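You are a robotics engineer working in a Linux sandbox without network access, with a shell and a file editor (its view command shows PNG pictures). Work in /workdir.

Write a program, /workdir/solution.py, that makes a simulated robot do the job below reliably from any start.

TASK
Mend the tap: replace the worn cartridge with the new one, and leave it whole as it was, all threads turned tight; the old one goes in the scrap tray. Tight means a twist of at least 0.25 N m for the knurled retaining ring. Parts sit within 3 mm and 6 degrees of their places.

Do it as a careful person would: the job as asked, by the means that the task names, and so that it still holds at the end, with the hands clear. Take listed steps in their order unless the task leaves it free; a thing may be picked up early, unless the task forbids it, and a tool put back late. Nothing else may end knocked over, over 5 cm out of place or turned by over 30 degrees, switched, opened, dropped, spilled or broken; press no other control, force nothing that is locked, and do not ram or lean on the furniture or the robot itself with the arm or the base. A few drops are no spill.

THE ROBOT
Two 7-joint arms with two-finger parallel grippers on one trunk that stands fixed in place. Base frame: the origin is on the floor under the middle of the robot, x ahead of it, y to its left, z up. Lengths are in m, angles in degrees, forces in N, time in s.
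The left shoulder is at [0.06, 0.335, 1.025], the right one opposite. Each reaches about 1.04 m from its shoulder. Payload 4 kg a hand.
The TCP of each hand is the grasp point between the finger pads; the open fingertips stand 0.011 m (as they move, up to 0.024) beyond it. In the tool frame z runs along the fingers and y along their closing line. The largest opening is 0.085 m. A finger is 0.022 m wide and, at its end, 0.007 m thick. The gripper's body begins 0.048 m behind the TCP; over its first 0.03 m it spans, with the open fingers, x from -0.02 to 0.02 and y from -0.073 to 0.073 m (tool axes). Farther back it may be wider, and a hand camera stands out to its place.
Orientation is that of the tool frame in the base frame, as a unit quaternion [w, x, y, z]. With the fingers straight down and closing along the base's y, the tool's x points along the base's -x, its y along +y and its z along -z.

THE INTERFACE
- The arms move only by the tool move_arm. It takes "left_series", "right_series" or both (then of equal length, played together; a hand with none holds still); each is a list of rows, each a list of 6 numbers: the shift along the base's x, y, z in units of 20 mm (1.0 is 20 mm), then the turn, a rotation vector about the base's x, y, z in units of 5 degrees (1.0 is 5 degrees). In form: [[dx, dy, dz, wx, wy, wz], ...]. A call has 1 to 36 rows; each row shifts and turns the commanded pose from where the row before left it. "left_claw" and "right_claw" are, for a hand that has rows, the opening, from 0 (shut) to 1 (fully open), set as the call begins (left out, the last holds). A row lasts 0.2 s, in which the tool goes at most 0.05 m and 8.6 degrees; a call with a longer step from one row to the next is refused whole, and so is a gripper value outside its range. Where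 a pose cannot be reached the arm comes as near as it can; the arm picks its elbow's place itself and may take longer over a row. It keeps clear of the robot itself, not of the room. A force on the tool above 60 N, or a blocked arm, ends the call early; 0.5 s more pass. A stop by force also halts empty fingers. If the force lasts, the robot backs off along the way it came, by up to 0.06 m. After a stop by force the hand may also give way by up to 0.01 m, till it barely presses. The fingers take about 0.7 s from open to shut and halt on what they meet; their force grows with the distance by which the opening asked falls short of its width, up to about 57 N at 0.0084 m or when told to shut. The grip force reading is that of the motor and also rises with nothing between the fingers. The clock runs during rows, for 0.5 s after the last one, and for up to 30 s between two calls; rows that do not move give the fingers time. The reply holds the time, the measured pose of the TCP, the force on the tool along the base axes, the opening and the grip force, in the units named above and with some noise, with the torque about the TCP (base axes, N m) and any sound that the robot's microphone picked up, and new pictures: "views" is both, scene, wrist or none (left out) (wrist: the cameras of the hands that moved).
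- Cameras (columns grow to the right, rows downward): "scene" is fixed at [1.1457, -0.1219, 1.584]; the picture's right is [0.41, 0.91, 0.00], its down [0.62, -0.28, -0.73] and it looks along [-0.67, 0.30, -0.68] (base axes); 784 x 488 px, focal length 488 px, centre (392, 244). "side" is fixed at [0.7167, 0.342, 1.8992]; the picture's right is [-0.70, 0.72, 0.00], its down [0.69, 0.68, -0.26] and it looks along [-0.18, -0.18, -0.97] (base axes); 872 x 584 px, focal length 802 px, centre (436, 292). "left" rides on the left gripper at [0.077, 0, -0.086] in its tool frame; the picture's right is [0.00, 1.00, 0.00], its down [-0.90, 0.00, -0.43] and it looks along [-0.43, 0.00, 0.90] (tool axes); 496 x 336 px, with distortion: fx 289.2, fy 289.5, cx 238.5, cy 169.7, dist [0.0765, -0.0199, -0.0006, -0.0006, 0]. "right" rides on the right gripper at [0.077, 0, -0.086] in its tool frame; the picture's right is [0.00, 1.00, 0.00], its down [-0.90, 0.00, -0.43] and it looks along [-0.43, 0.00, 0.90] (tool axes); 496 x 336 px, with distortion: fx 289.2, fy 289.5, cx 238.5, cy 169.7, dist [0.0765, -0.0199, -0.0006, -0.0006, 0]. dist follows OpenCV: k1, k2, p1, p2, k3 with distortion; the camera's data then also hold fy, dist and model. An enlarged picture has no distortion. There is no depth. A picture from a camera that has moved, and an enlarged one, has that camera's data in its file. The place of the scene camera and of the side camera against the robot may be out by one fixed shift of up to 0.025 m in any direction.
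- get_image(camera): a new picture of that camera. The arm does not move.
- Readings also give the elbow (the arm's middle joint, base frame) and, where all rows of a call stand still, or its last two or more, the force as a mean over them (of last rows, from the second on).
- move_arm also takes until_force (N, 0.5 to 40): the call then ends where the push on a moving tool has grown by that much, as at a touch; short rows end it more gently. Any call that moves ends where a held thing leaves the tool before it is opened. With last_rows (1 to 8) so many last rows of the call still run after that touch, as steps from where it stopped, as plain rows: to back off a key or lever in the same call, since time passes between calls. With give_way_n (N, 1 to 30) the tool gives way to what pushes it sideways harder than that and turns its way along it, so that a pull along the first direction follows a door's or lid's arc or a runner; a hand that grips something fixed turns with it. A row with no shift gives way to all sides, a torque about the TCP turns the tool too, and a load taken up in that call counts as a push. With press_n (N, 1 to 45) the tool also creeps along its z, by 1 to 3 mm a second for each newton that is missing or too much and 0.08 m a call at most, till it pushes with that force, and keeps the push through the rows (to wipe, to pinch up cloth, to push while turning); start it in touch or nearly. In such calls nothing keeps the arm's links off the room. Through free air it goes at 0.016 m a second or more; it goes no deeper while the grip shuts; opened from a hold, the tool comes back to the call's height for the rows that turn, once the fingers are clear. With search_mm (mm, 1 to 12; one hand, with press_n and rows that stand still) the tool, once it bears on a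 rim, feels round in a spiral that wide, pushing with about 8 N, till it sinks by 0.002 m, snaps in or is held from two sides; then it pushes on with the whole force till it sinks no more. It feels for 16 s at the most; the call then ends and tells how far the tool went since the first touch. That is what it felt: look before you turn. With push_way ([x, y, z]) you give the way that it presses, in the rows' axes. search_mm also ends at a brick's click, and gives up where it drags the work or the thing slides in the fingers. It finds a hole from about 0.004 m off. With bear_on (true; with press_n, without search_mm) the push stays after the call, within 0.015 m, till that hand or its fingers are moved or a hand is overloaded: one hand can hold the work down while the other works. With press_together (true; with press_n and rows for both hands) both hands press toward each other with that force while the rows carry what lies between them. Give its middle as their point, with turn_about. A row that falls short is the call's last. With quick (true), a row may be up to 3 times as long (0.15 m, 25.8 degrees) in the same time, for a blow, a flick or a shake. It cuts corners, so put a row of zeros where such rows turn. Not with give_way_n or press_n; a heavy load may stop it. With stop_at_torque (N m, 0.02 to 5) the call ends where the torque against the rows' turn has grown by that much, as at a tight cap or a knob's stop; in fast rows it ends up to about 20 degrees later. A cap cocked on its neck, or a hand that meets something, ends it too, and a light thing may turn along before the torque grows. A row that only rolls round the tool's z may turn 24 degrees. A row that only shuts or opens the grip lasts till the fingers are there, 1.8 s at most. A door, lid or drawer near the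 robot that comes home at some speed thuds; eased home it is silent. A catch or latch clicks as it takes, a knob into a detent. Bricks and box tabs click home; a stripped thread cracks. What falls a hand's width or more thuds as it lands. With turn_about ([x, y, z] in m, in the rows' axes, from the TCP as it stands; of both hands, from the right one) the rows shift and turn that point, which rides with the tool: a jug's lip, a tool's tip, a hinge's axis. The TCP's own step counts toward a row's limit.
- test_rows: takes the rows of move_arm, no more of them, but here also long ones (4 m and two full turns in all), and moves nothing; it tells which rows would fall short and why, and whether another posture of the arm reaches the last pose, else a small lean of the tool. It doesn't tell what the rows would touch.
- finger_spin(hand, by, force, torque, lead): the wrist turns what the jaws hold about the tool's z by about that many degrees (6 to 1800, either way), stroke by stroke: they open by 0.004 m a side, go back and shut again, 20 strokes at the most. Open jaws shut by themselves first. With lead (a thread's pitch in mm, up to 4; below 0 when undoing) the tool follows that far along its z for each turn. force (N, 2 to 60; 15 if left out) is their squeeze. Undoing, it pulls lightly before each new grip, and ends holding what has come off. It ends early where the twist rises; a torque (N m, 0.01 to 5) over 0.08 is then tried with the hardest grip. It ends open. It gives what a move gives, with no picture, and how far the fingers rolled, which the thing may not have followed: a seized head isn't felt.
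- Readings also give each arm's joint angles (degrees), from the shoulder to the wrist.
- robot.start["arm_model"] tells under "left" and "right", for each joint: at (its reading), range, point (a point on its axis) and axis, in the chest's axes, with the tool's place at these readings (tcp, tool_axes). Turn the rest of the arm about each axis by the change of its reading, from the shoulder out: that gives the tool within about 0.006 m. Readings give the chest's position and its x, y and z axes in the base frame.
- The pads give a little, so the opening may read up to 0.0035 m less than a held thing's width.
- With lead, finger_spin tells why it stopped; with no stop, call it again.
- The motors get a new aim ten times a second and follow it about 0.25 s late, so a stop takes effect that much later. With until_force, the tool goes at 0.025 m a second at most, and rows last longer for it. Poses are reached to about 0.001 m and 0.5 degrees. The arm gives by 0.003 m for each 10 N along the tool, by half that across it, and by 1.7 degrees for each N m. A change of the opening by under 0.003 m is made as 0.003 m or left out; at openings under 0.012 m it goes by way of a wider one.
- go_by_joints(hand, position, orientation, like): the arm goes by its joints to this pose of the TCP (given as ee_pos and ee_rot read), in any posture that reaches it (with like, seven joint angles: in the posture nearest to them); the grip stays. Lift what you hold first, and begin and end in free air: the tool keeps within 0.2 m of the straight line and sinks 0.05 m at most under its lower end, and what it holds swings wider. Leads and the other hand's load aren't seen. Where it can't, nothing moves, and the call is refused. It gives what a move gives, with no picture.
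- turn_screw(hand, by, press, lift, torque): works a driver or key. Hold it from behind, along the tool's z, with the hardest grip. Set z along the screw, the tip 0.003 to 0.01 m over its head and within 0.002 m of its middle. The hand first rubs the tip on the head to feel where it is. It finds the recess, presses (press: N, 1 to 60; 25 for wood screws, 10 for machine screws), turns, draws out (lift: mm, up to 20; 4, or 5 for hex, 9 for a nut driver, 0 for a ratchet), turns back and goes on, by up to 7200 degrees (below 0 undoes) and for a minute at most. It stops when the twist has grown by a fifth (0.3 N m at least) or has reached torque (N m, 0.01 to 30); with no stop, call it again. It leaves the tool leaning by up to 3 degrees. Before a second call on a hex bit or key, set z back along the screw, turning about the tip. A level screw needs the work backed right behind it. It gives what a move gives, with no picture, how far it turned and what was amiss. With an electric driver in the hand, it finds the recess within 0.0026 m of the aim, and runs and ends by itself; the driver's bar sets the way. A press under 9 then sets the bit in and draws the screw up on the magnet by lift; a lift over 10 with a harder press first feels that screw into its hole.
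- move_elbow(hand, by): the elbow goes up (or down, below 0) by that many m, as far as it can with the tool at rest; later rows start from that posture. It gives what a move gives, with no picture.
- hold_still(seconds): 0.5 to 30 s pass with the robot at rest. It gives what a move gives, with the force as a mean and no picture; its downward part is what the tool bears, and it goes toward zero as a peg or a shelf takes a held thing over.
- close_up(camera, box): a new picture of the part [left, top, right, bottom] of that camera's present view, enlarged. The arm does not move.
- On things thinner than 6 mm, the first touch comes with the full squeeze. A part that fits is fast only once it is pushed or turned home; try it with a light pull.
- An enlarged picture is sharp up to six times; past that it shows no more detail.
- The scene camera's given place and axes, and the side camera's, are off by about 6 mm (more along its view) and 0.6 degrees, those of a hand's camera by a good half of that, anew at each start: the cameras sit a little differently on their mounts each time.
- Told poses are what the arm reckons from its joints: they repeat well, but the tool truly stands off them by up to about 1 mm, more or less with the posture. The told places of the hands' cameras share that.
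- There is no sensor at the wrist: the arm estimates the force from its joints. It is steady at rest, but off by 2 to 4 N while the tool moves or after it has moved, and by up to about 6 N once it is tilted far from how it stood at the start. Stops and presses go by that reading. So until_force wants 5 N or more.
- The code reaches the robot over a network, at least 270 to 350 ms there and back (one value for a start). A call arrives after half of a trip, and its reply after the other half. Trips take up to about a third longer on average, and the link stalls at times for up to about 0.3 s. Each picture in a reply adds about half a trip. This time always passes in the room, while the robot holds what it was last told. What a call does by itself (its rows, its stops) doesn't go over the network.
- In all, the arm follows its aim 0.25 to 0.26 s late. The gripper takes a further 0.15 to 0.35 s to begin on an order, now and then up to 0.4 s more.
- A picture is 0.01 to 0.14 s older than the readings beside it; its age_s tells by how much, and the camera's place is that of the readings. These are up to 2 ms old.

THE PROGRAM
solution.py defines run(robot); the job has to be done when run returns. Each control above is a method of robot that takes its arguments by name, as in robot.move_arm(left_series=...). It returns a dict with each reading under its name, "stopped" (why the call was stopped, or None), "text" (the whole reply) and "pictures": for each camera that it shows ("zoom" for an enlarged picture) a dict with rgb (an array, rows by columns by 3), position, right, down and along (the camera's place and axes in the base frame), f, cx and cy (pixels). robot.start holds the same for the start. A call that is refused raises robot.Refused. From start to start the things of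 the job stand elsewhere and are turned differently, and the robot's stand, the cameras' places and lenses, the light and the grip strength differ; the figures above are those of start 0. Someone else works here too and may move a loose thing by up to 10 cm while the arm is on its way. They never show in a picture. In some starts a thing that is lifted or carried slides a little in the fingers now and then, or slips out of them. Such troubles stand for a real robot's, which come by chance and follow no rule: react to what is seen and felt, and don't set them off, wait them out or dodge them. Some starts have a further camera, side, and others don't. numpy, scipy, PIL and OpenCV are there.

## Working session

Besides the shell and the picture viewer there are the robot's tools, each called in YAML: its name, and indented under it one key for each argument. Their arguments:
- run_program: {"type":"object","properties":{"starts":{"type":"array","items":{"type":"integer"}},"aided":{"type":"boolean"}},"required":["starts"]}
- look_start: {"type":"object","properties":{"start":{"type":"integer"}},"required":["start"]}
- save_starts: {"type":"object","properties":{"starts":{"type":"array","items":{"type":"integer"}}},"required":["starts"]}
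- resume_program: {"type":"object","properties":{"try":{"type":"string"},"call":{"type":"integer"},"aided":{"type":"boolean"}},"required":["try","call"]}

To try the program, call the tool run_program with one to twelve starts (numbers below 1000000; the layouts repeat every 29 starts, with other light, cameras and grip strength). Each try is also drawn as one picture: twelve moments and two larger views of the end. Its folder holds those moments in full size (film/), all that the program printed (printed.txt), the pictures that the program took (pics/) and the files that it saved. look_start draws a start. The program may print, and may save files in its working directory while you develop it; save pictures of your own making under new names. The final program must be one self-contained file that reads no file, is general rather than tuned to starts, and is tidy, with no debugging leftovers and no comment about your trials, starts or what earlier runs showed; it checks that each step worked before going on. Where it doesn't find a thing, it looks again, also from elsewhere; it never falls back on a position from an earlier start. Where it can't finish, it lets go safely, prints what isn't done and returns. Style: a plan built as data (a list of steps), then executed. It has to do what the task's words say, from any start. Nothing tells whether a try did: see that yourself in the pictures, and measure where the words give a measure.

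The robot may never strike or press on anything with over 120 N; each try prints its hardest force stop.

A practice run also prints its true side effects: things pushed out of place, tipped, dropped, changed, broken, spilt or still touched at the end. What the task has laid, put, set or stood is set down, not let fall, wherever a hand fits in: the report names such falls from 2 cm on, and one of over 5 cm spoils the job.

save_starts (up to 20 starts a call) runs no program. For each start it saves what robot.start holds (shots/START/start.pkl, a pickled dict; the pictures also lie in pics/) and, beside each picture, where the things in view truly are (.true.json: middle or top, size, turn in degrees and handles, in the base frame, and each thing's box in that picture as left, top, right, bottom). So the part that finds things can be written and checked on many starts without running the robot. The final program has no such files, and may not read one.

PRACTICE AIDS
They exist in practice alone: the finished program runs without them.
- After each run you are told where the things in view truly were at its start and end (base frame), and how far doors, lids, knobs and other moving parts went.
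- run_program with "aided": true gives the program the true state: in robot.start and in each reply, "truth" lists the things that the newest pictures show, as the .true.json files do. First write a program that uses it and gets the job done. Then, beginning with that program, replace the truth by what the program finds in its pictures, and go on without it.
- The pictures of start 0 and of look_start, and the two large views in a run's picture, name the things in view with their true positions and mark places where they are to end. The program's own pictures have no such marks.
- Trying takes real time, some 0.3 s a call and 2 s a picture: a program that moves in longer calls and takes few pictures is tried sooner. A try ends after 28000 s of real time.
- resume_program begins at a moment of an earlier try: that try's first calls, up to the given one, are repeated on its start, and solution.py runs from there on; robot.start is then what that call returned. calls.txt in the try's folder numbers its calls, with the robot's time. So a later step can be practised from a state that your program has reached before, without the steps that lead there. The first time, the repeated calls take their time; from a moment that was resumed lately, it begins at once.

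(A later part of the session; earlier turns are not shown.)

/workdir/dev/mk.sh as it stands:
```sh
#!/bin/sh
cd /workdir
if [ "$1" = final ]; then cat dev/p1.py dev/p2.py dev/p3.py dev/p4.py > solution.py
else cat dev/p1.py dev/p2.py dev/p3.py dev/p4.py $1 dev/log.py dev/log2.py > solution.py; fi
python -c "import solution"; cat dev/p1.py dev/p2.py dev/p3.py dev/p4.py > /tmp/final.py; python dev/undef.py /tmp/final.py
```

```bash
cd /workdir && sed -n 431,840p dev/p4.py
```

```text
                return yaw, lean
        raise Trouble(f"the fingers cannot get at the {part.name}")

    def approach(self, part):
        """Bring the open fingers round a part, looking at it again on the way."""
        arm, last = self.arm, self.poses[part]
        seen = self.locate(part, self.choose_grasp(part, last)[0] if self.is_seated(part, last) else None)
        yaw, lean = self.choose_grasp(part, seen)
        hover = backed_off(grasp_pose(part, seen, yaw, lean), 0.06)
        self.travel(self.overhead(hover), part.width + PLAY)
        arm.move(hover)
        if not self.find(arm.look(), part, seen, 0.48):
            raise Trouble(f"the {part.name} is no longer where it was seen")
        pose = self.poses[part]
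        if part is HANDLE or not is_standing(pose):
            yaw += turn_between(seen[:3, :3], pose[:3, :3])[2]
        else:
            self.poses[part] = pose = pose @ upright(0 * UP, yaw - yaw_of(pose))
        grasp = grasp_pose(part, pose, yaw, lean)
        self.blocked.append(grasp)
        arm.move(backed_off(grasp, 0.04))
        if arm.feel_to(grasp, 0.004) and arm.feel_to(grasp) and norm(spot(arm.pose) - spot(grasp)) > 0.005:
            raise Trouble(f"the fingers met something on their way to the {part.name}")

    def shut_on(self, part):
        self.arm.grip(0)
        if abs(self.arm.opening - part.width) > 0.003:
            raise Trouble(f"the fingers have missed the {part.name}")
        self.blocked.clear()
        self.in_hand = inverse(self.arm.pose) @ self.poses[part]
        self.in_hand[1, 3] = 0

    def pick_up(self, part):
        self.approach(part)
        if part is RING and self.is_seated(part, self.poses[part]):
            self.unscrew()
        else:
            self.shut_on(part)
        self.held = part
        if self.is_on_tap(self.poses[part]) and self.arm.shift(0.036, rows=18):
            raise Trouble(f"the {part.name} does not come off")

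    def take(self, part):
        """Have a part upright in the fingers. One that lies is first stood up, a quarter turn at a time."""
        for _ in range(6):
            self.pick_up(part)
            if is_standing(self.poses[part]):
                return
            self.put_on_bench()
        raise Trouble(f"the {part.name} cannot be stood up")

    def unscrew(self):
        """Undo the ring stroke by stroke, pulling lightly after each, till it comes away."""
        arm, stroke = self.arm, 200
        for _ in range(12):
            pose = self.poses[RING] = upright(spot(self.poses[RING]), self.outward(self.tap) - stroke / 2)
            arm.move(grasp_pose(RING, pose, yaw_of(pose), 0), RING.width + 0.016)
            self.shut_on(RING)
            start = arm.pose[2, 3]
            arm.shift(0.001)
            arm.shift(PITCH * stroke / 360, stroke, rows=12)
            arm.shift(0.002)
            if arm.pose[2, 3] - start > 0.0026:
                return
            arm.grip(RING.width + 0.016)
            pose[2, 3] += min(PITCH * stroke / 360, 0.0045 - self.over_seat(RING, pose))
        raise Trouble("the ring does not come off")

    def let_go(self, pose):
        """Open the fingers on a part that rests at a pose, and draw them away."""
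        part, self.held = self.held, None
        self.poses[part] = pose
        self.arm.grip(part.width + PLAY)
        self.arm.move(backed_off(self.arm.aim, 0.04), pace=0.012)
        self.rise()

    def set_down(self, pose, over=0.02):
        """Lower the held part till it rests at a pose, and let go of it."""
        arm, tool = self.arm, self.tool_for(pose)
        arm.move(raised(tool, 0.06))
        met = arm.feel_to(raised(tool, over), 0.005)
        for _ in range(2):
            if not met or arm.pose[2, 3] > tool[2, 3] + 0.003:
                met = arm.feel_to(raised(tool, -0.01))
        if not met or arm.pose[2, 3] > tool[2, 3] + over:
            self.ground.avoid(self.held.middle(pose))
            raise Trouble(f"the {self.held.name} does not come to rest at the right height")
        self.let_go(pose)

    def places(self, points):
        """Poses in which the held part can be set down at these points, and the wrist's twist for each."""
        index, twists = grid(range(len(points)), np.arange(-120, 121, 30)).T.astype(int)
        resting = self.held.resting(leant(0, setting_lean(self.in_hand)[0]) @ self.in_hand[:3, :3])
        return upright(points[index], self.arm.linkage.azimuth(points[index]) + 180 + twists) @ resting, twists

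    def choose_place(self):
        """A pose on bare bench for the held part, with room for the hand."""
        part, shoulder, left = self.held, self.arm.linkage.shoulder, setting_lean(self.in_hand)[1]
        points = self.ground.points[::8, ::8].reshape(-1, 3)
        reach = norm((points - shoulder)[:, :2], axis=1)
        points = points[(self.ground.room(points) > 0.032) & (reach > 0.36) & (reach < 0.72)]
        if not len(points):
            raise Trouble("there is no room on the bench")
        poses, twists = self.places(points)
        tools, points = self.tool_for(poses), part.middle(poses)
        room = self.ground.room(carried(poses, part.shape.points[::6])).min(1)
        others = [self.tray] + [pose for other, pose in self.poses.items() if other is not part]
        alone = np.min([norm((points - spot(pose))[:, :2], axis=1) for pose in others], 0)
        costs = (self.crowding(tools, part) + lack(room, 0.045) + 5 * lack(room, 0.012) + 0.00005 * np.abs(twists)
                 + 0.3 * lack(self.ground.inland(points), 0.18) + 0.3 * lack(alone, 0.13) + 3 * lack(alone, 0.075)
                 + 0.08 * norm(points - spot(self.tap), axis=1)
                 + 0.15 * lack(0.6, norm((points - shoulder)[:, :2], axis=1)))
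        for index in np.argsort(costs)[:400]:
            if self.reaches(tools[index]) and (part is WORN or not left or self.can_turn_up(part, poses[index], left)):
                return poses[index]
        raise Trouble("there is no room within reach")

    def can_turn_up(self, part, pose, left):
        """Whether a part that lies at a pose, so many quarter turns from upright, can be turned further."""
        try:
            return setting_lean(leant(*self.choose_grasp(part, pose)).T @ pose[:3, :3])[1] < left
        except Trouble:
            return False

    def put_on_bench(self):
        for _ in range(3):
            pose = self.choose_place()
            self.carry(self.tool_for(pose))
            room = self.ground.room(self.held.middle(pose))
            self.ground.add(self.arm.look(), self.rods())
            if self.ground.room(self.held.middle(pose)) > min(room - 0.008, 0.045):
                break
        self.set_down(pose)

    def put_down_here(self):
        """Lower the held part onto whatever is under it, and let go of it."""
        self.arm.feel_to(raised(self.arm.aim, self.bench - self.arm.aim[2, 3]), 0.005)
        self.fallen.add(self.held)
        self.let_go(self.arm.pose @ self.in_hand)

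    def recover(self, trouble, put_down):
        """Get into a state from which a step can begin again: with the hand empty and high."""
        arm, part = self.arm, self.held
        if arm is None:
            return
        arm.aim = arm.pose
        if part is not None and (isinstance(trouble, Slip) or arm.opening < part.width - 0.008):
            self.held, self.poses[part] = None, arm.pose @ self.in_hand
            self.fallen.add(part)
        if self.held is not None:
            put_down(self)
            return
        arm.play([STILL] * 4, max(arm.opening + 0.012, 0.07))
        if arm.pose[2, 3] < self.bench + 0.06:
            arm.move(backed_off(arm.aim, 0.04), pace=0.012)
        self.rise()


# ---------------------------------------------------------------- the steps

def find_tap(job):
    """Pick out the tap from afar, then make sure of it from above with the nearer hand."""
    def nearer(pose):
        return min(job.arms, key=lambda arm: norm(spot(pose) - arm.linkage.shoulder))

    def hover_over(pose):
        if job.arm not in (None, nearer(pose)):
            job.arm.rest()
        job.arm = nearer(pose)
        job.arm.swing_to(job.facing(spot(pose), job.outward(pose), 0.31))

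    for arm in job.arms:
        arm.rest()
    views = [View(job.robot.get_image(camera="scene")["pictures"]["scene"])] + [arm.look() for arm in job.arms]
    views += [View(picture) for name, picture in job.robot.start["pictures"].items() if name == "side"]
    guesses = ranked([match_tap(view, np.array([0.55, 0, job.bench]), 0.5) for view in views], len(views))
    guesses += [upright([0.52, y, job.bench]) for y in (0.12, -0.12, 0.4, -0.4)]
    for index, guess in enumerate(guesses):
        reach = norm((spot(guess) - nearer(guess).linkage.shoulder)[:2])
        if not 0.35 < reach < 0.75 or any(apart(guess, other) < 0.05 for other in guesses[:index]):
            continue
        hover_over(guess)
        view = job.arm.look()
        pose, share = refine([view], TAP, match_tap(view, spot(guess), 0.25)[1], np.array([0.01, 0.01, 0.01, 0, 0, 3]),
                             (0.008, 0.005, 0.003, 0.002))
        if share > 0.6:
            if nearer(pose) is not job.arm:
                hover_over(pose)
            job.tap, job.bench = pose, pose[2, 3]
            return
    raise Trouble("the tap is not to be seen")


def measure_tap(job):
    """Look at the tap from all round: that gives its axis, the bench's height and how the camera truly sits."""
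    top, middle = point_of(job.tap, 0.1), job.outward(job.tap)
    views = [job.look_at(top, middle + twist, height, lean) for twist, height, lean in
             ((-120, 0.28, 12), (-85, 0.22, -14), (0, 0.25, 0), (85, 0.22, 14), (120, 0.28, -12))]
    play = np.array([0.005, 0.005, 0.005, 0, 0, 2])
    pose, _ = refine(views, TAP, job.tap, play, (0.009, 0.006, 0.004, 0.002), MOUNT_PLAY)
    pose, share = refine(views, WHOLE_TAP, pose, play + [0, 0, 0, 0.1, 0.1, 0], (0.002, 0.001, 0.001), MOUNT_PLAY)
    if share < 0.7:
        job.arm.mount[:] = 0
        job.track_tap(views[-1])
        raise Trouble("the views of the tap do not agree")
    job.tap, job.bench = pose, pose[2, 3]
    job.poses = {part: job.on_tap(part.seat) for part in (HANDLE, RING, WORN)}
    job.ground = Ground(pose, views)
    for view in views:
        job.ground.add(view, job.rods())


def find_loose_things(job):
    """Find the new cartridge and the scrap tray, and map the bare bench on the way."""
    for view in job.looks_round(spot(job.tap), widths=(0.24,)):
        if job.tray is None:
            job.tray = next(iter(tray_patches(view, spot(job.tap), 0.48)), None)
        if NEW not in job.poses:
            any(job.find(view, NEW, guess) for guess in blue_patches(view, spot(job.tap), 0.48))
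        job.ground.add(view, job.rods())
    if job.tray is None or NEW not in job.poses:
        raise Trouble("the new cartridge and the scrap tray are not both to be seen")


def put_aside(job, part):
    if job.is_on_tap(job.poses[part]):
        job.take(part)
        job.put_on_bench()
    if job.is_on_tap(job.locate(part, yaw_and_lean(job.arm.pose)[0])):
        raise Trouble(f"the {part.name} is still on the tap")


def scrap(job, part):
    if job.tray_cover(job.find_tray()) > 0.08 and part in job.fallen:
        return
    job.pick_up(part)
    poses, twists = job.places(point_of(job.tray, TRAY_FLOOR)[None])
    costs = job.crowding(job.tool_for(poses), part) + 0.0002 * np.abs(twists)
    pose = next((pose for pose in poses[np.argsort(costs)] if job.reaches(job.tool_for(pose))), None)
    if pose is None:
        raise Trouble("the scrap tray is out of reach")
    job.carry(job.tool_for(pose))
    if job.tray_cover(job.arm.look()) > 0.35:
        raise Trouble("the scrap tray is no longer where it was seen")
    job.set_down(pose)
    if job.tray_cover(job.find_tray()) <= 0.08:
        raise Trouble(f"the {part.name} is not in the tray")


def line_up(job, part, yaw):
    """Hang the held part straight over its seat, by how it is seen to lie in the fingers."""
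    arm = job.arm
    job.carry(job.tool_for(job.on_tap(part.free, yaw)))
    for _ in range(3):
        arm.move(job.tool_for(job.on_tap(part.free, yaw)))
        view, expected = arm.look(), arm.pose @ job.in_hand
        if not job.track_tap(view):
            raise Trouble("the tap is not to be seen")
        score, pose = held_pose(view, job.enlarge(view, part, expected), part, expected)
        if score > 0.5:
            job.in_hand = inverse(arm.pose) @ pose
        if score <= 0.5 or tilt_of(pose) < 3:
            arm.move(job.tool_for(job.on_tap(part.free, yaw)))
            return
    raise Trouble(f"the {part.name} does not hang straight")


def set_on(job, part):
    """Carry a part to the tap, and lower it into place by touch."""
    arm, yaw = job.arm, None if part is HANDLE else job.outward(job.tap)
    job.take(part)
    line_up(job, part, yaw)
    seated = job.tool_for(job.on_tap(part.seat, yaw))

    def is_high():
        return arm.pose[2, 3] > seated[2, 3] + part.proud

    for _ in range(2):
        if is_high():
            arm.feel_to(raised(seated, -0.004))
    if is_high():
        arm.play([STILL] * 2, press_n=10, search_mm=5, push_way=[0, 0, -1])
    if is_high():
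        raise Trouble(f"the {part.name} does not go down into its place")
    job.let_go(job.on_tap(part.seat, yaw))
    if job.inspect(part) > part.proud:
        raise Trouble(f"the {part.name} stands too high")
    if part is HANDLE and abs(wrap(yaw_of(job.poses[part]) - yaw_of(job.tap))) > 3.5:
        raise Trouble("the lever does not point along the spout")


def straddle_ring(job, height, twist):
    """Bring the open fingers round the ring, at a height over its seat and a twist of the wrist."""
    tool = grasp_pose(RING, job.on_tap(RING.seat + height), job.outward(job.tap) + twist, 0)
    if job.arm.pose[2, 3] > tool[2, 3] + 0.05:
        job.travel(job.overhead(tool), RING.width + 0.016)
        job.arm.move(raised(tool, 0.05))
        if job.arm.feel_to(tool, 0.005) and job.arm.feel_to(tool):
            raise Trouble("the fingers met something on their way to the ring")
    job.arm.move(tool, RING.width + 0.016)


def screw_down(job):
    """Start the ring on its thread under a light push, and spin it down to its seat."""
    arm, height = job.arm, job.inspect(RING)
    for _ in range(4):
        straddle_ring(job, height, 90)
        if height > HOME:
            job.shut_on(RING)
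            arm.shift(yaw=-160, rows=14, press_n=8)
            arm.grip(RING.width + 0.016)
            straddle_ring(job, height - 0.0005, 70)
        for _ in range(3):
            if arm.spin(by=1200, force=30, lead=1000 * PITCH, torque=0.3):
                break
        height = job.inspect(RING)
        if height < HOME:
            return
    raise Trouble("the ring does not run down its thread")


def tighten(job):
    """Turn the ring on degree by degree, to twice the twist asked for, or as far as the fingers hold it."""
    arm, twists = job.arm, [0.0] * 6
    straddle_ring(job, 0, 70)
    idle = arm.torque
    job.shut_on(RING)
    for wanted in np.linspace(2.2, 1.2, 50) * TIGHT:
        arm.shift(yaw=-1)
        twists = twists[1:] + [arm.torque - idle]
        if np.mean(twists) > wanted:
            break
    else:
        raise Trouble("the ring does not come tight")
    arm.grip(RING.width + 0.016)
    if job.inspect(RING) > HOME:
        raise Trouble("the ring is tight, but not down on its seat")
    print(f"the ring holds a twist of {np.mean(twists):.2f} N m")


def press_home(job):
    """Press on the handle's top with shut fingers till it snaps onto the stem."""
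    arm = job.arm
    job.inspect(HANDLE)
    top = frame(point_of(job.tap, HANDLE.seat + 0.034 + fingertips(0)), attitude(job.outward(job.tap)))
    job.travel(job.overhead(top), 0)
    arm.move(raised(top, 0.012))
    arm.feel_to(raised(top, -0.004))
    heard = len(arm.sounds)
    for _ in range(24):
        if arm.shift(-0.0015) or "snap" in arm.sounds[heard:] or arm.reading("ft_force")[2] > 51:
            break
    arm.move(raised(top, 0.012), pace=0.002)
    if job.inspect(HANDLE) > HOME or arm.sounds[-1:] != ["snap"]:
        raise Trouble("the handle has not snapped home")


def stand_clear(job):
    job.travel(job.facing(spot(job.tap), job.outward(job.tap), 0.33), FULL_OPENING)
    job.arm.rest()


PLAN = [
    ("find the tap", find_tap),
    ("measure the tap", measure_tap),
    ("find the new cartridge and the scrap tray", find_loose_things),
    ("pull the handle off", put_aside, HANDLE),
    ("unscrew the ring", put_aside, RING),
    ("put the worn cartridge in the scrap tray", scrap, WORN),
    ("put the new cartridge in", set_on, NEW),
    ("set the ring on", set_on, RING),
    ("screw the ring down", screw_down),
    ("tighten the ring", tighten),
    ("set the handle on", set_on, HANDLE),
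    ("press the handle home", press_home),
    ("take the hands clear", stand_clear),
]
TRIES = 8


def attempt(job, action, *details):
    """Do an action; give the trouble that it met, or None."""
    try:
        action(job, *details)
    except (Trouble, job.robot.Refused) as trouble:
        return trouble
    return None


def run(robot):
    job = Job(robot)
    for index, (name, action, *details) in enumerate(PLAN):
        for _ in range(TRIES):
            trouble = attempt(job, action, *details)
            if trouble is None:
                print(f"done: {name}")
                break
            for put_down in [Job.put_on_bench] * 3 + [Job.put_down_here]:
                print(f"{name}: {trouble}")
                trouble = attempt(job, Job.recover, trouble, put_down)
                if trouble is None:
                    break
        else:
            if job.ground is not None:
                attempt(job, stand_clear)
            print("not done: " + "; ".join(step[0] for step in PLAN[index:]))
            return
```

```bash
cd /workdir && sh dev/mk.sh final && wc -l solution.py && cat dev/x3.py dev/log.py dev/log2.py dev/rs.py dev/ld.py dev/tr.sh
```

```text
unused local corners in rectangle
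unused local pose in errors
unused local pose in guesses_at
unused local pad in held_pose
unused local slides in held_pose
unused local yaw in go
unused local way in crowding
unused local earlier in locate
unused local top in measure_tap
unused local middle in measure_tap
unused globals ['run']
unused methods []
long lines []
1559 solution.py


# ---- practice only: let parts fall in mid-carry to exercise the recovery
import random as _rnd
_RG=_rnd.Random(); _DONE=set(); _ARMED=[None]
_carry0=Job.carry; _move0=Arm.move; _init0=Job.__init__
def _init1(j,robot):
    _init0(j,robot); _RG.seed(str(robot.start['left_ee_pos'])+str(robot.start['right_ee_pos'])+str(robot.start['left_ft_force'])+'SALT'); _DONE.clear()
Job.__init__=_init1
def _carry(j,tool):
    key=_TAG[0]
    if key not in _DONE and key!='recover':
        _DONE.add(key)
        if _RG.random()<0.75: _ARMED[0]=[_RG.choice([0,1,1,2,2]),_RG.random(),j.held.width]
    try: _carry0(j,tool)
    finally: _ARMED[0]=None
def _move(arm,goal,*a,**k):
    if _ARMED[0]:
        n,f,w=_ARMED[0]; _ARMED[0][0]-=1
        if n==0:
            _ARMED[0]=None; way=spot(goal)-spot(arm.aim)
            arm.go(frame(spot(arm.aim)+f*way,arm.aim[:3,:3]),0.02)
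            step=way/max(norm(way),1e-6)*min(0.015,(1-f)*norm(way)/3)/0.02
            arm.play([np.r_[step,0,0,0]]*3+[STILL],w+0.014)
            say('DROP at',np.round(spot(arm.pose),3).tolist())
            raise Slip('dropped on purpose')
    return _move0(arm,goal,*a,**k)
Job.carry=_carry; Arm.move=_move


# ---- practice logging (not part of the final program)
import pickle as _pk, time as _tm
_LOG=[]; _TRUE={}; _TAG=['']
class _Spy:
    def __init__(s,robot):
        s._r=robot; s.Refused=robot.Refused; s.start=dict(robot.start); s.n=0; s.last={}
        if 'arm_model' not in s.start:
            s.start['arm_model']=_pk.load(open('/workdir/shots/0/start.pkl','rb'))['arm_model']
        s._keep('start',{},robot.start)
    def _keep(s,name,k,r):
        T={t['name']:t for t in r.get('truth',[])}; _TRUE.update(T)
        if 'clock' in r and 'left_ee_pos' in r: s.last={a:b for a,b in r.items() if a not in('pictures','truth','arm_model')}
        for c,p in r.get('pictures',{}).items():
            q=dict(p); q['rgb']=cv2.imencode('.png',p['rgb'])[1]
            _LOG.append(dict(n=s.n,tag=_TAG[0],cam=k.get('camera',c),zoom=c=='zoom',pic=q,truth=T,reply=s.last))
    def __getattr__(s,name):
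        f=getattr(s._r,name)
        def g(**k):
            s.n+=1
            try: r=f(**k)
            except s.Refused as e:
                _CALLS.append('%d %s REFUSED %s'%(s.n,name,e)); raise
            s._keep(name,k,r)
            h=k.get('hand') or ('left' if 'left_series' in k else 'right' if 'right_series' in k else None)
            if h and h+'_ee_pos' in r:
                P=frame(r[h+'_ee_pos'],Rotation.from_quat(np.roll(r[h+'_ee_rot'],-1)).as_matrix()); y,l=yaw_and_lean(P)
                ex=[l_[:110] for l_ in r['text'].split('\n') if not l_.startswith(('clock','left_','right_','chest','left joints allow','right joints allow')) and 'changed by as much' not in l_]
                o={a:(np.round(np.sum(b,0)*[20,20,20,5,5,5],1).tolist() if 'series' in a else round(b,3) if isinstance(b,float) else b) for a,b in k.items() if a not in('hand','position','orientation','like')}
                _CALLS.append('%d t%.0f %s %s -> %s y%.1f l%.1f F%s Tz%.2f w%.4f g%.0f j3 %.0f %s'%(s.n,r['clock'],name[:9],' '.join('%s=%s'%(a.split('_')[-1],b) for a,b in o.items()),r[h+'_ee_pos'],wrap(y),norm(l),r[h+'_ft_force'],r[h+'_wrist_torque'][2],r[h+'_width'],r[h+'_grip_force'],r[h+'_joint angles'][2],ex or ''))
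            else: _CALLS.append('%d %s %s [pic %d]'%(s.n,name,k.get('camera',''),len(_LOG)-1))
            return r
        return g
_CALLS=[]
def say(*a):
    t=' '.join(str(x) for x in a); _CALLS.append('# '+t)
_run=run
def run(robot):
    try: _run(_Spy(robot))
    finally:
        _pk.dump(_LOG,open('log.pkl','wb')); open('trace.txt','w').write('\n'.join(_CALLS)+'\n')
_NM={'handle':'mixer handle','ring':'knurled retaining ring','worn cartridge':'worn cartridge','new cartridge':'new cartridge'}
_CEN={'handle':(0.021,0,0.017),'ring':(0,0,0.0098),'worn cartridge':(0,0,0.035),'new cartridge':(0,0,0.035)}
def _cmp(part,pose):
    if pose is None: return 'None'
    t=_TRUE.get(_NM[part.name]); s='%s tilt %.1f'%(np.round(spot(pose),4).tolist(),tilt_of(pose))
    if t: s+=' err %s true tilt %d'%(np.round((carried(pose,[_CEN[part.name]])[0]-t['centre'])*1000,1).tolist(),t['tilt'])+(' yaw err %.1f'%wrap(yaw_of(pose)-t['yaw']-180) if part is HANDLE else '')
    return s
_print=print
def print(*a):
    say(*a)
    if not str(a[0]).startswith('done'): _print(*a)
def _wrap(o,n,f):
    g=getattr(o,n) if o else globals()[n]
    def w(*a,**k):
        r=g(*a,**k); f(r,*a,**k); return r
    setattr(o,n,w) if o else globals().__setitem__(n,w)
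_M=[]; _C=[]
_wrap(None,'merit',lambda r,*a:_M.append(round(float(r[0]),2)))
def _ms():
    o=str(_M[-1:]); _M.clear(); return o
_wrap(Job,'find',lambda r,j,v,part,*a:say('pin ' if a[1:] else 'find',part.name,_ms(),_cmp(part,j.poses[part] if r else None),('over seat %.1f'%(1000*j.over_seat(part,j.poses[part])) if r and j.is_on_tap(j.poses[part]) else '')))
_wrap(Job,'fit_freely',lambda r,j,vs,part,g:_C.append((len(vs),round(float(r[0]),2),int(tilt_of(r[1])),np.round(part.middle(r[1]),3).tolist())))
_loc=Job.locate
def _locate(j,part,*a):
    _C.clear(); t=_tm.time(); n0=j.robot.n
    try: return _loc(j,part,*a)
    finally:
        if _C:
            out=[]
            for c in sorted([c for c in _C if c[0]==2],key=lambda c:-c[1]):
                if not any(abs(c[2]-o[2])<30 and norm(np.subtract(c[3],o[3]))<0.01 for o in out): out.append(c)
            say('search',part.name,'calls',j.robot.n-n0,'%.0fs'%(_tm.time()-t),_cmp(part,j.poses[part]),[o[1:] for o in out[:3]])
Job.locate=_locate
_wrap(None,'held_pose',lambda r,v,c,part,e:say('held',part.name,'q %.2f'%r[0],_cmp(part,r[1]),'vs expected',np.round((spot(r[1])-spot(e))@v.tool[:3,:3]*1000,1).tolist()))
_wrap(Job,'track_tap',lambda r,j,*a:say('tap',r,np.round(spot(j.on_tap(0.11)),4).tolist(),round(yaw_of(j.tap),1)))
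_wrap(Job,'choose_grasp',lambda r,j,part,pose:pose is j.poses[part] and not j.is_on_tap(pose) and say('choice',part.name,'twist %.0f lean %d'%(wrap(r[0]-j.outward(pose)),r[1]),'crowd %.3f'%j.crowding(grasp_pose(part,pose,*r)[None],part)[0]))
_NP=[0]
def _pl(r,j):
    m=j.held.middle(r); pass
    say('place',j.held.name,np.round(carried(inverse(j.tap),[m])[0],3).tolist(),'tilt %.0f inland %.3f reach %.2f room %.3f crowd %.3f'%(tilt_of(r),j.ground.inland(m),norm((m-j.arm.linkage.shoulder)[:2]),j.ground.room(m),j.crowding(j.tool_for(r)[None],j.held)[0]))
_wrap(Job,'choose_place',_pl)
_at=attempt
def attempt(job,action,*d):
    _TAG[0]=action.__name__+(' '+d[0].name if d and isinstance(d[0],Part) else '')
    if job.ground is not None:
        _ST[job.robot.n]=_pk.loads(_pk.dumps(dict(mount=job.arm.mount,tap=job.tap,tray=job.tray,poses={p.name:x for p,x in job.poses.items()},arm=job.arm.name,step=_TAG[0],sounds=job.arm.sounds,homes=job.homes,fallen=[p.name for p in job.fallen],ground=dict(vars(job.ground),points=None,to_thing=None,to_brink=None,votes=job.ground.votes.astype('f2')))))
        _pk.dump(_ST,open('states.pkl','wb')); _pk.dump(_ST[job.robot.n],open('state.pkl','wb'))
    say('STEP',_TAG[0],'after call',job.robot.n); r=_at(job,action,*d)
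    if action.__name__=='measure_tap':
        t=_TRUE.get('knurled retaining ring'); say('mount',np.round(job.arm.mount*[1e3,1e3,1e3,1,1,1],2).tolist(),'tap',np.round(spot(job.on_tap(0.112)),4).tolist(),'tilt %.2f'%tilt_of(job.tap),t and t['centre'])
    return r
_ST={}
def _rt(r,j,a,b,lean):
    _NP[0]+=1; say('route',_NP[0],np.round(r,3).tolist(),'lean %.0f'%lean)
    b=j.ground.to_thing>0
    im=np.dstack([b*120+(j.ground.to_brink>0)*100,np.clip(j.ground.to_thing*2500,0,255),b*120]).astype(np.uint8); px=lambda p:tuple(int(x) for x in ((p-j.ground.points[0,0])/j.ground.STEP)[1::-1])
    cv2.circle(im,px(r[2]),12,(0,0,255)); cv2.polylines(im,[np.array([px(p) for p in r])],False,(0,0,255))
    for p in r: cv2.putText(im,'%d'%round(p[2]*1000),px(p),0,0.35,(255,255,255))
    cv2.imwrite('my_ground_%d.png'%_NP[0],im)
_wrap(Job,'route',_rt)
_wrap(Job,'tray_cover',lambda r,j,v:say('tray cover %.3f'%r,np.round(spot(j.tray),3).tolist()))


# ---- resume harness (practice only)
import pickle as _p2
_RUN,_CALL=open('/workdir/dev/resume.txt').read().split()[:2]
_S=_p2.load(open(f'/workdir/runs/{_RUN}/states.pkl','rb'))[int(_CALL)]
_PARTS={p.name:p for p in (HANDLE,RING,WORN,NEW)}
_init=Job.__init__
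def _resumed(j,robot):
    _init(j,robot); robot.n=int(_CALL)
    j.arm=[a for a in j.arms if a.name==_S['arm']][0]; j.arm.mount[:]=_S['mount']; j.arm.sounds=list(_S['sounds'])
    j.homes=dict(_S.get('homes',{}))
    j.tap,j.tray=_S['tap'],_S['tray']; j.poses={_PARTS[n]:x for n,x in _S['poses'].items()}
    g=j.ground=Ground.__new__(Ground); vars(g).update(_S['ground']); j.bench=g.centre[2]
    side=span(g.HALF,g.STEP); g.points=(g.centre+grid(side,side,[0])).reshape(len(side),len(side),3)
    g.votes=g.votes.astype('f8'); g.vote(0); j.fallen={_PARTS[n] for n in _S.get('fallen',[])}
Job.__init__=_resumed
_names=[s[1].__name__+(' '+s[2].name if len(s)>2 else '') for s in PLAN]
PLAN[:]=PLAN[_names.index(_S['step']):]
import pickle,cv2,numpy as np
def load(run):
    L=pickle.load(open('/workdir/runs/%s/log.pkl'%run,'rb'))
    for e in L: e['pic']['rgb']=cv2.imdecode(e['pic']['rgb'],1)
    return L
def mont(ims,cols,out,labels=None,W=None,H=None):
    H=H or max(i.shape[0] for i in ims); W=W or max(i.shape[1] for i in ims)
    o=np.zeros((H*((len(ims)+cols-1)//cols),W*cols,3),np.uint8)
    for k,im in enumerate(ims):
        if im.ndim==2: im=np.dstack([im]*3)
        im=np.clip(im,0,255).astype(np.uint8)
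        s=min(W/im.shape[1],H/im.shape[0])
        if s!=1: im=cv2.resize(im,None,fx=s,fy=s,interpolation=cv2.INTER_AREA if s<1 else cv2.INTER_CUBIC)[:H,:W]
        im=im.copy()
        if labels: cv2.putText(im,str(labels[k]),(4,14),0,0.45,(0,0,0),3);cv2.putText(im,str(labels[k]),(4,14),0,0.45,(255,255,0),1)
        o[k//cols*H:k//cols*H+im.shape[0],k%cols*W:k%cols*W+im.shape[1]]=im
    cv2.imwrite(out,o[:,:,::-1])
#!/bin/sh
# show only notes and stops of a trace
grep -E "^#|heard|stopped|REFUSED|finger_sp" /workdir/runs/$1/trace.txt | grep -vE "^# (done|tap True|grasp)" | cut -c1-${2:-200}
```

run_program:
  starts: [45,46]

```text
start 45: the program ran to its end; ended at 595 s after 326 calls; force stops 0; side effects: none; picture: runs/030_start45/film.png
truly, at the start (base frame, m): new cartridge middle [0.56, -0.002, 0.885], turned 27.0 degrees; knurled retaining ring middle [0.612, 0.124, 0.962], turned -135.0 degrees; mixer handle middle [0.626, 0.139, 0.991], turned -135.0 degrees; mixer tap scrap top [0.417, -0.065, 0.854], turned -170.0 degrees; scrap tray middle [0.417, -0.065, 0.864], turned -170.0 degrees; vice jaw middle [0.53, -0.277, 0.931], slid to 0.03 (shut 0.0, open 0.06); vice handle middle [0.471, -0.335, 0.925], turned to 1800.0 degrees (shut 0.0, open 3600.0); mixer tap middle [0.637, 0.171, 0.912], turned -135.0 degrees; flat pencil middle [0.673, -0.007, 0.853], turned -127.0 degrees
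truly, at the end (base frame, m): new cartridge middle [0.612, 0.124, 0.963], turned 123.0 degrees; knurled retaining ring middle [0.797, 0.263, 0.876], turned -115.0 degrees; mixer handle middle [0.463, 0.057, 0.867], turned 158.0 degrees; worn cartridge middle [0.418, -0.063, 0.89], turned -161.0 degrees; mixer tap scrap top [0.417, -0.065, 0.854], turned -170.0 degrees; vice handle middle [0.471, -0.335, 0.925], turned to 1800.0 degrees (shut 0.0, open 3600.0); vice jaw middle [0.53, -0.277, 0.931], slid to 0.03 (shut 0.0, open 0.06)
truly, parts that move: vice jaw slides from 0 (shut) to 60 (open) mm: 30 at the start, 30 to 30 on the way, 30 at the end; vice handle turns from 0 (shut) to 3600 (open) degrees: 1800 at the start, 1800 to 1800 on the way, 1800 at the end; handles drawer slides from 0 (shut) to 359 (open) mm: 0 at the start, 0 to 0 on the way, 0 at the end; appliance tester switch turns from 0 (shut) to 24 (open) degrees: -0 at the start, -0 to -0 on the way, -0 at the end; appliance test button slides from 0 (shut) to 4 (open) mm: -0 at the start, -0 to -0 on the way, -0 at the end; heat gun switch turns from 0 (shut) to 24 (open) degrees: -0 at the start, -0 to -0 on the way, -0 at the end; abrasives drawer slides from 0 (shut) to 359 (open) mm: 0 at the start, 0 to 0 on the way, 0 at the end
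done: find the tap
done: measure the tap
done: find the new cartridge and the scrap tray
done: pull the handle off
done: unscrew the ring
done: put the worn cartridge in the scrap tray
done: put the new cartridge in
set the ring on: it slipped out of the fingers
set the ring on: the fingers cannot get at the ring
set the ring on: the fingers cannot get at the ring
set the ring on: the fingers cannot get at the ring
set the ring on: the fingers cannot get at the ring
set the ring on: the fingers cannot get at the ring
set the ring on: the fingers cannot get at the ring
set the ring on: the fingers cannot get at the ring
not done: set the ring on; screw the ring down; tighten the ring; set the handle on; press the handle home; take the hands clear

start 46: the program ran to its end; ended at 664 s after 297 calls; force stops 0; side effects: none; picture: runs/030_start46/film.png
truly, at the start (base frame, m): new cartridge middle [0.505, -0.211, 0.885], turned -147.0 degrees; knurled retaining ring middle [0.595, 0.07, 0.962], turned -90.0 degrees; mixer handle middle [0.595, 0.091, 0.991], turned -90.0 degrees; mixer tap scrap top [0.623, -0.152, 0.854], turned 97.0 degrees; mixer tap middle [0.58, 0.121, 0.912], turned -90.0 degrees; scrap tray middle [0.623, -0.152, 0.864], turned 97.0 degrees; water hammer damper middle [0.54, 0.505, 0.896], turned -90.0 degrees; spotlight with spliced lead middle [0.751, 0.219, 0.88], turned -86.0 degrees
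truly, at the end (base frame, m): new cartridge middle [0.595, 0.07, 0.963], turned -106.0 degrees; knurled retaining ring middle [0.595, 0.07, 0.962], turned -79.0 degrees; mixer handle middle [0.595, 0.091, 0.991], turned -90.0 degrees; worn cartridge middle [0.624, -0.149, 0.89], turned -100.0 degrees; mixer tap scrap top [0.623, -0.152, 0.854], turned 97.0 degrees; water hammer damper middle [0.54, 0.505, 0.896], turned -90.0 degrees; green handwheel middle [0.535, 0.578, 0.861], turned -90.0 degrees
truly, parts that move: handles drawer slides from 0 (shut) to 359 (open) mm: 0 at the start, 0 to 0 on the way, 0 at the end; vice jaw slides from 0 (shut) to 60 (open) mm: 30 at the start, 30 to 30 on the way, 30 at the end; appliance tester switch turns from 0 (shut) to 24 (open) degrees: -0 at the start, -0 to -0 on the way, -0 at the end; appliance test button slides from 0 (shut) to 4 (open) mm: -0 at the start, -0 to -0 on the way, -0 at the end; vice handle turns from 0 (shut) to 3600 (open) degrees: 1800 at the start, 1800 to 1800 on the way, 1800 at the end; heat gun switch turns from 0 (shut) to 24 (open) degrees: -0 at the start, -0 to -0 on the way, -0 at the end; abrasives drawer slides from 0 (shut) to 359 (open) mm: 0 at the start, 0 to 0 on the way, 0 at the end
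done: find the tap
done: measure the tap
done: find the new cartridge and the scrap tray
done: pull the handle off
done: unscrew the ring
done: put the worn cartridge in the scrap tray
done: put the new cartridge in
done: set the ring on
done: screw the ring down
the ring holds a twist of 0.47 N m
done: tighten the ring
done: set the handle on
done: press the handle home
done: take the hands clear
```

View /tmp/v/m.png

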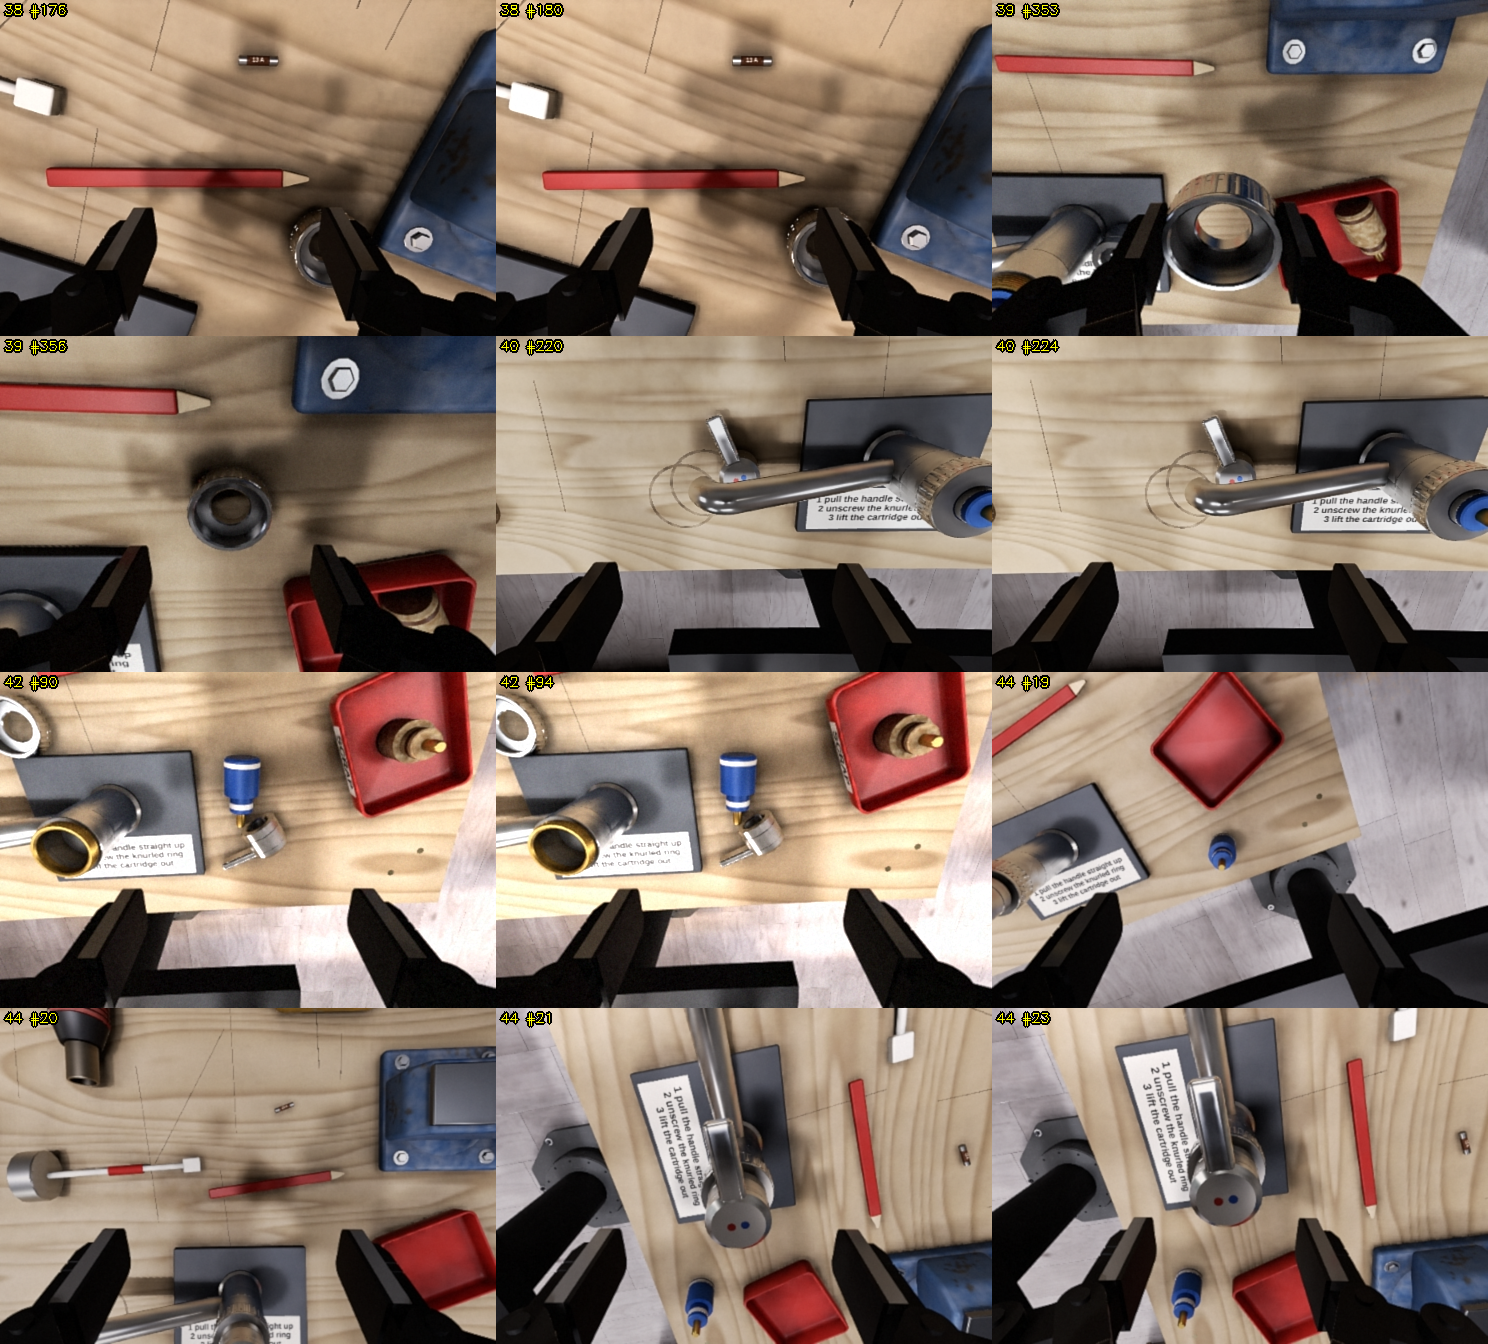

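View /workdir/runs/030_start45/film.png

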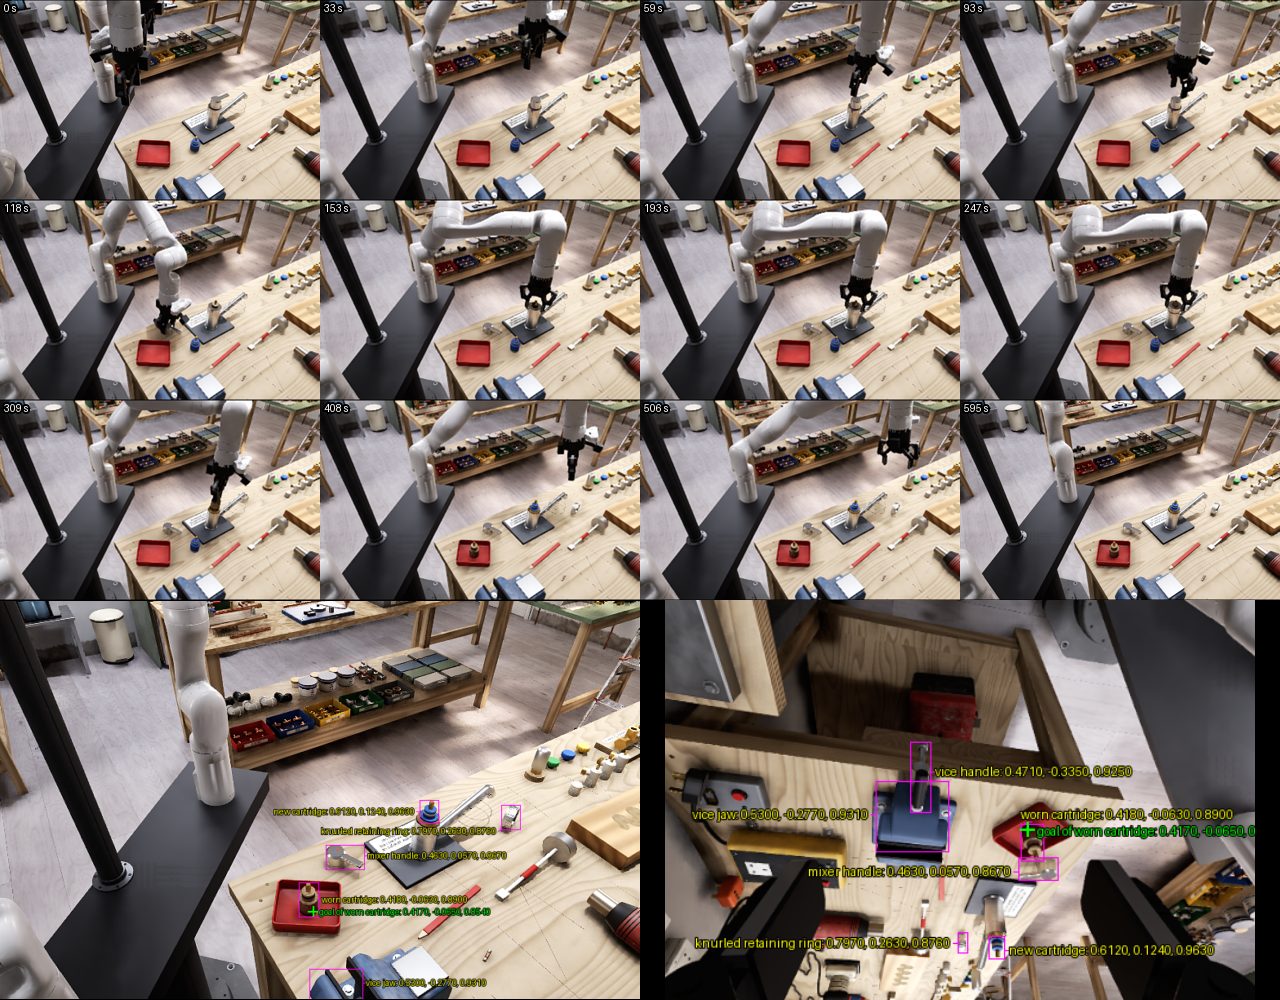

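```bash
cd /workdir && ls runs/030_start45 runs/030_start45/pics | head -150 | tr '\n' ' '; echo; grep -n -i "left the tool\|slip" runs/030_start45/calls.txt | head; sed -n 1,5p runs/030_start45/calls.txt | cut -c1-300
```

```text
runs/030_start45: calls.txt film film.png pics printed.txt solution.py  runs/030_start45/pics: 000_left.json 000_left.png 000_right.json 000_right.png 000_scene.json 000_scene.png 000_side.json 000_side.png 005_scene.json 005_scene.png 006_left.json 006_left.png 007_right.json 007_right.png 010_left.json 010_left.png 013_left.json 013_left.png 015_left.json 015_left.png 018_left.json 018_left.png 022_left.json 022_left.png 024_left.json 024_left.png 027_left.json 027_left.png 028_zoom.json 028_zoom.png 030_left.json 030_left.png 033_left.json 033_left.png 035_left.json 035_left.png 038_left.json 038_left.png 040_left.json 040_left.png 043_left.json 043_left.png 047_left.json 047_left.png 048_zoom.json 048_zoom.png 051_left.json 051_left.png 052_zoom.json 052_zoom.png 064_left.json 064_left.png 074_left.json 074_left.png 075_zoom.json 075_zoom.png 077_left.json 077_left.png 078_zoom.json 078_zoom.png 082_left.json 082_left.png 083_zoom.json 083_zoom.png 139_left.json 139_left.png 150_left.json 150_left.png 151_zoom.json 151_zoom.png 153_left.json 153_left.png 156_left.json 156_left.png 157_zoom.json 157_zoom.png 160_left.json 160_left.png 161_zoom.json 161_zoom.png 170_left.json 170_left.png 180_left.json 180_left.png 182_left.json 182_left.png 183_zoom.json 183_zoom.png 186_left.json 186_left.png 187_zoom.json 187_zoom.png 196_left.json 196_left.png 197_zoom.json 197_zoom.png 205_left.json 205_left.png 206_zoom.json 206_zoom.png 208_left.json 208_left.png 209_zoom.json 209_zoom.png 212_left.json 212_left.png 213_zoom.json 213_zoom.png 223_left.json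 223_left.png 224_zoom.json 224_zoom.png 225_zoom.json 225_zoom.png 226_zoom.json 226_zoom.png 228_zoom.json 228_zoom.png 230_left.json 230_left.png 231_zoom.json 231_zoom.png 232_zoom.json 232_zoom.png 233_zoom.json 233_zoom.png 234_zoom.json 234_zoom.png 236_left.json 236_left.png 237_zoom.json 237_zoom.png 238_zoom.json 238_zoom.png 239_zoom.json 239_zoom.png 240_zoom.json 240_zoom.png 244_left.json 244_left.png 245_zoom.json 
1 12.2 s go_by_joints
2 24.2 s go_by_joints
3 24.7 s get_image
4 25.2 s get_image
5 25.7 s get_image
```

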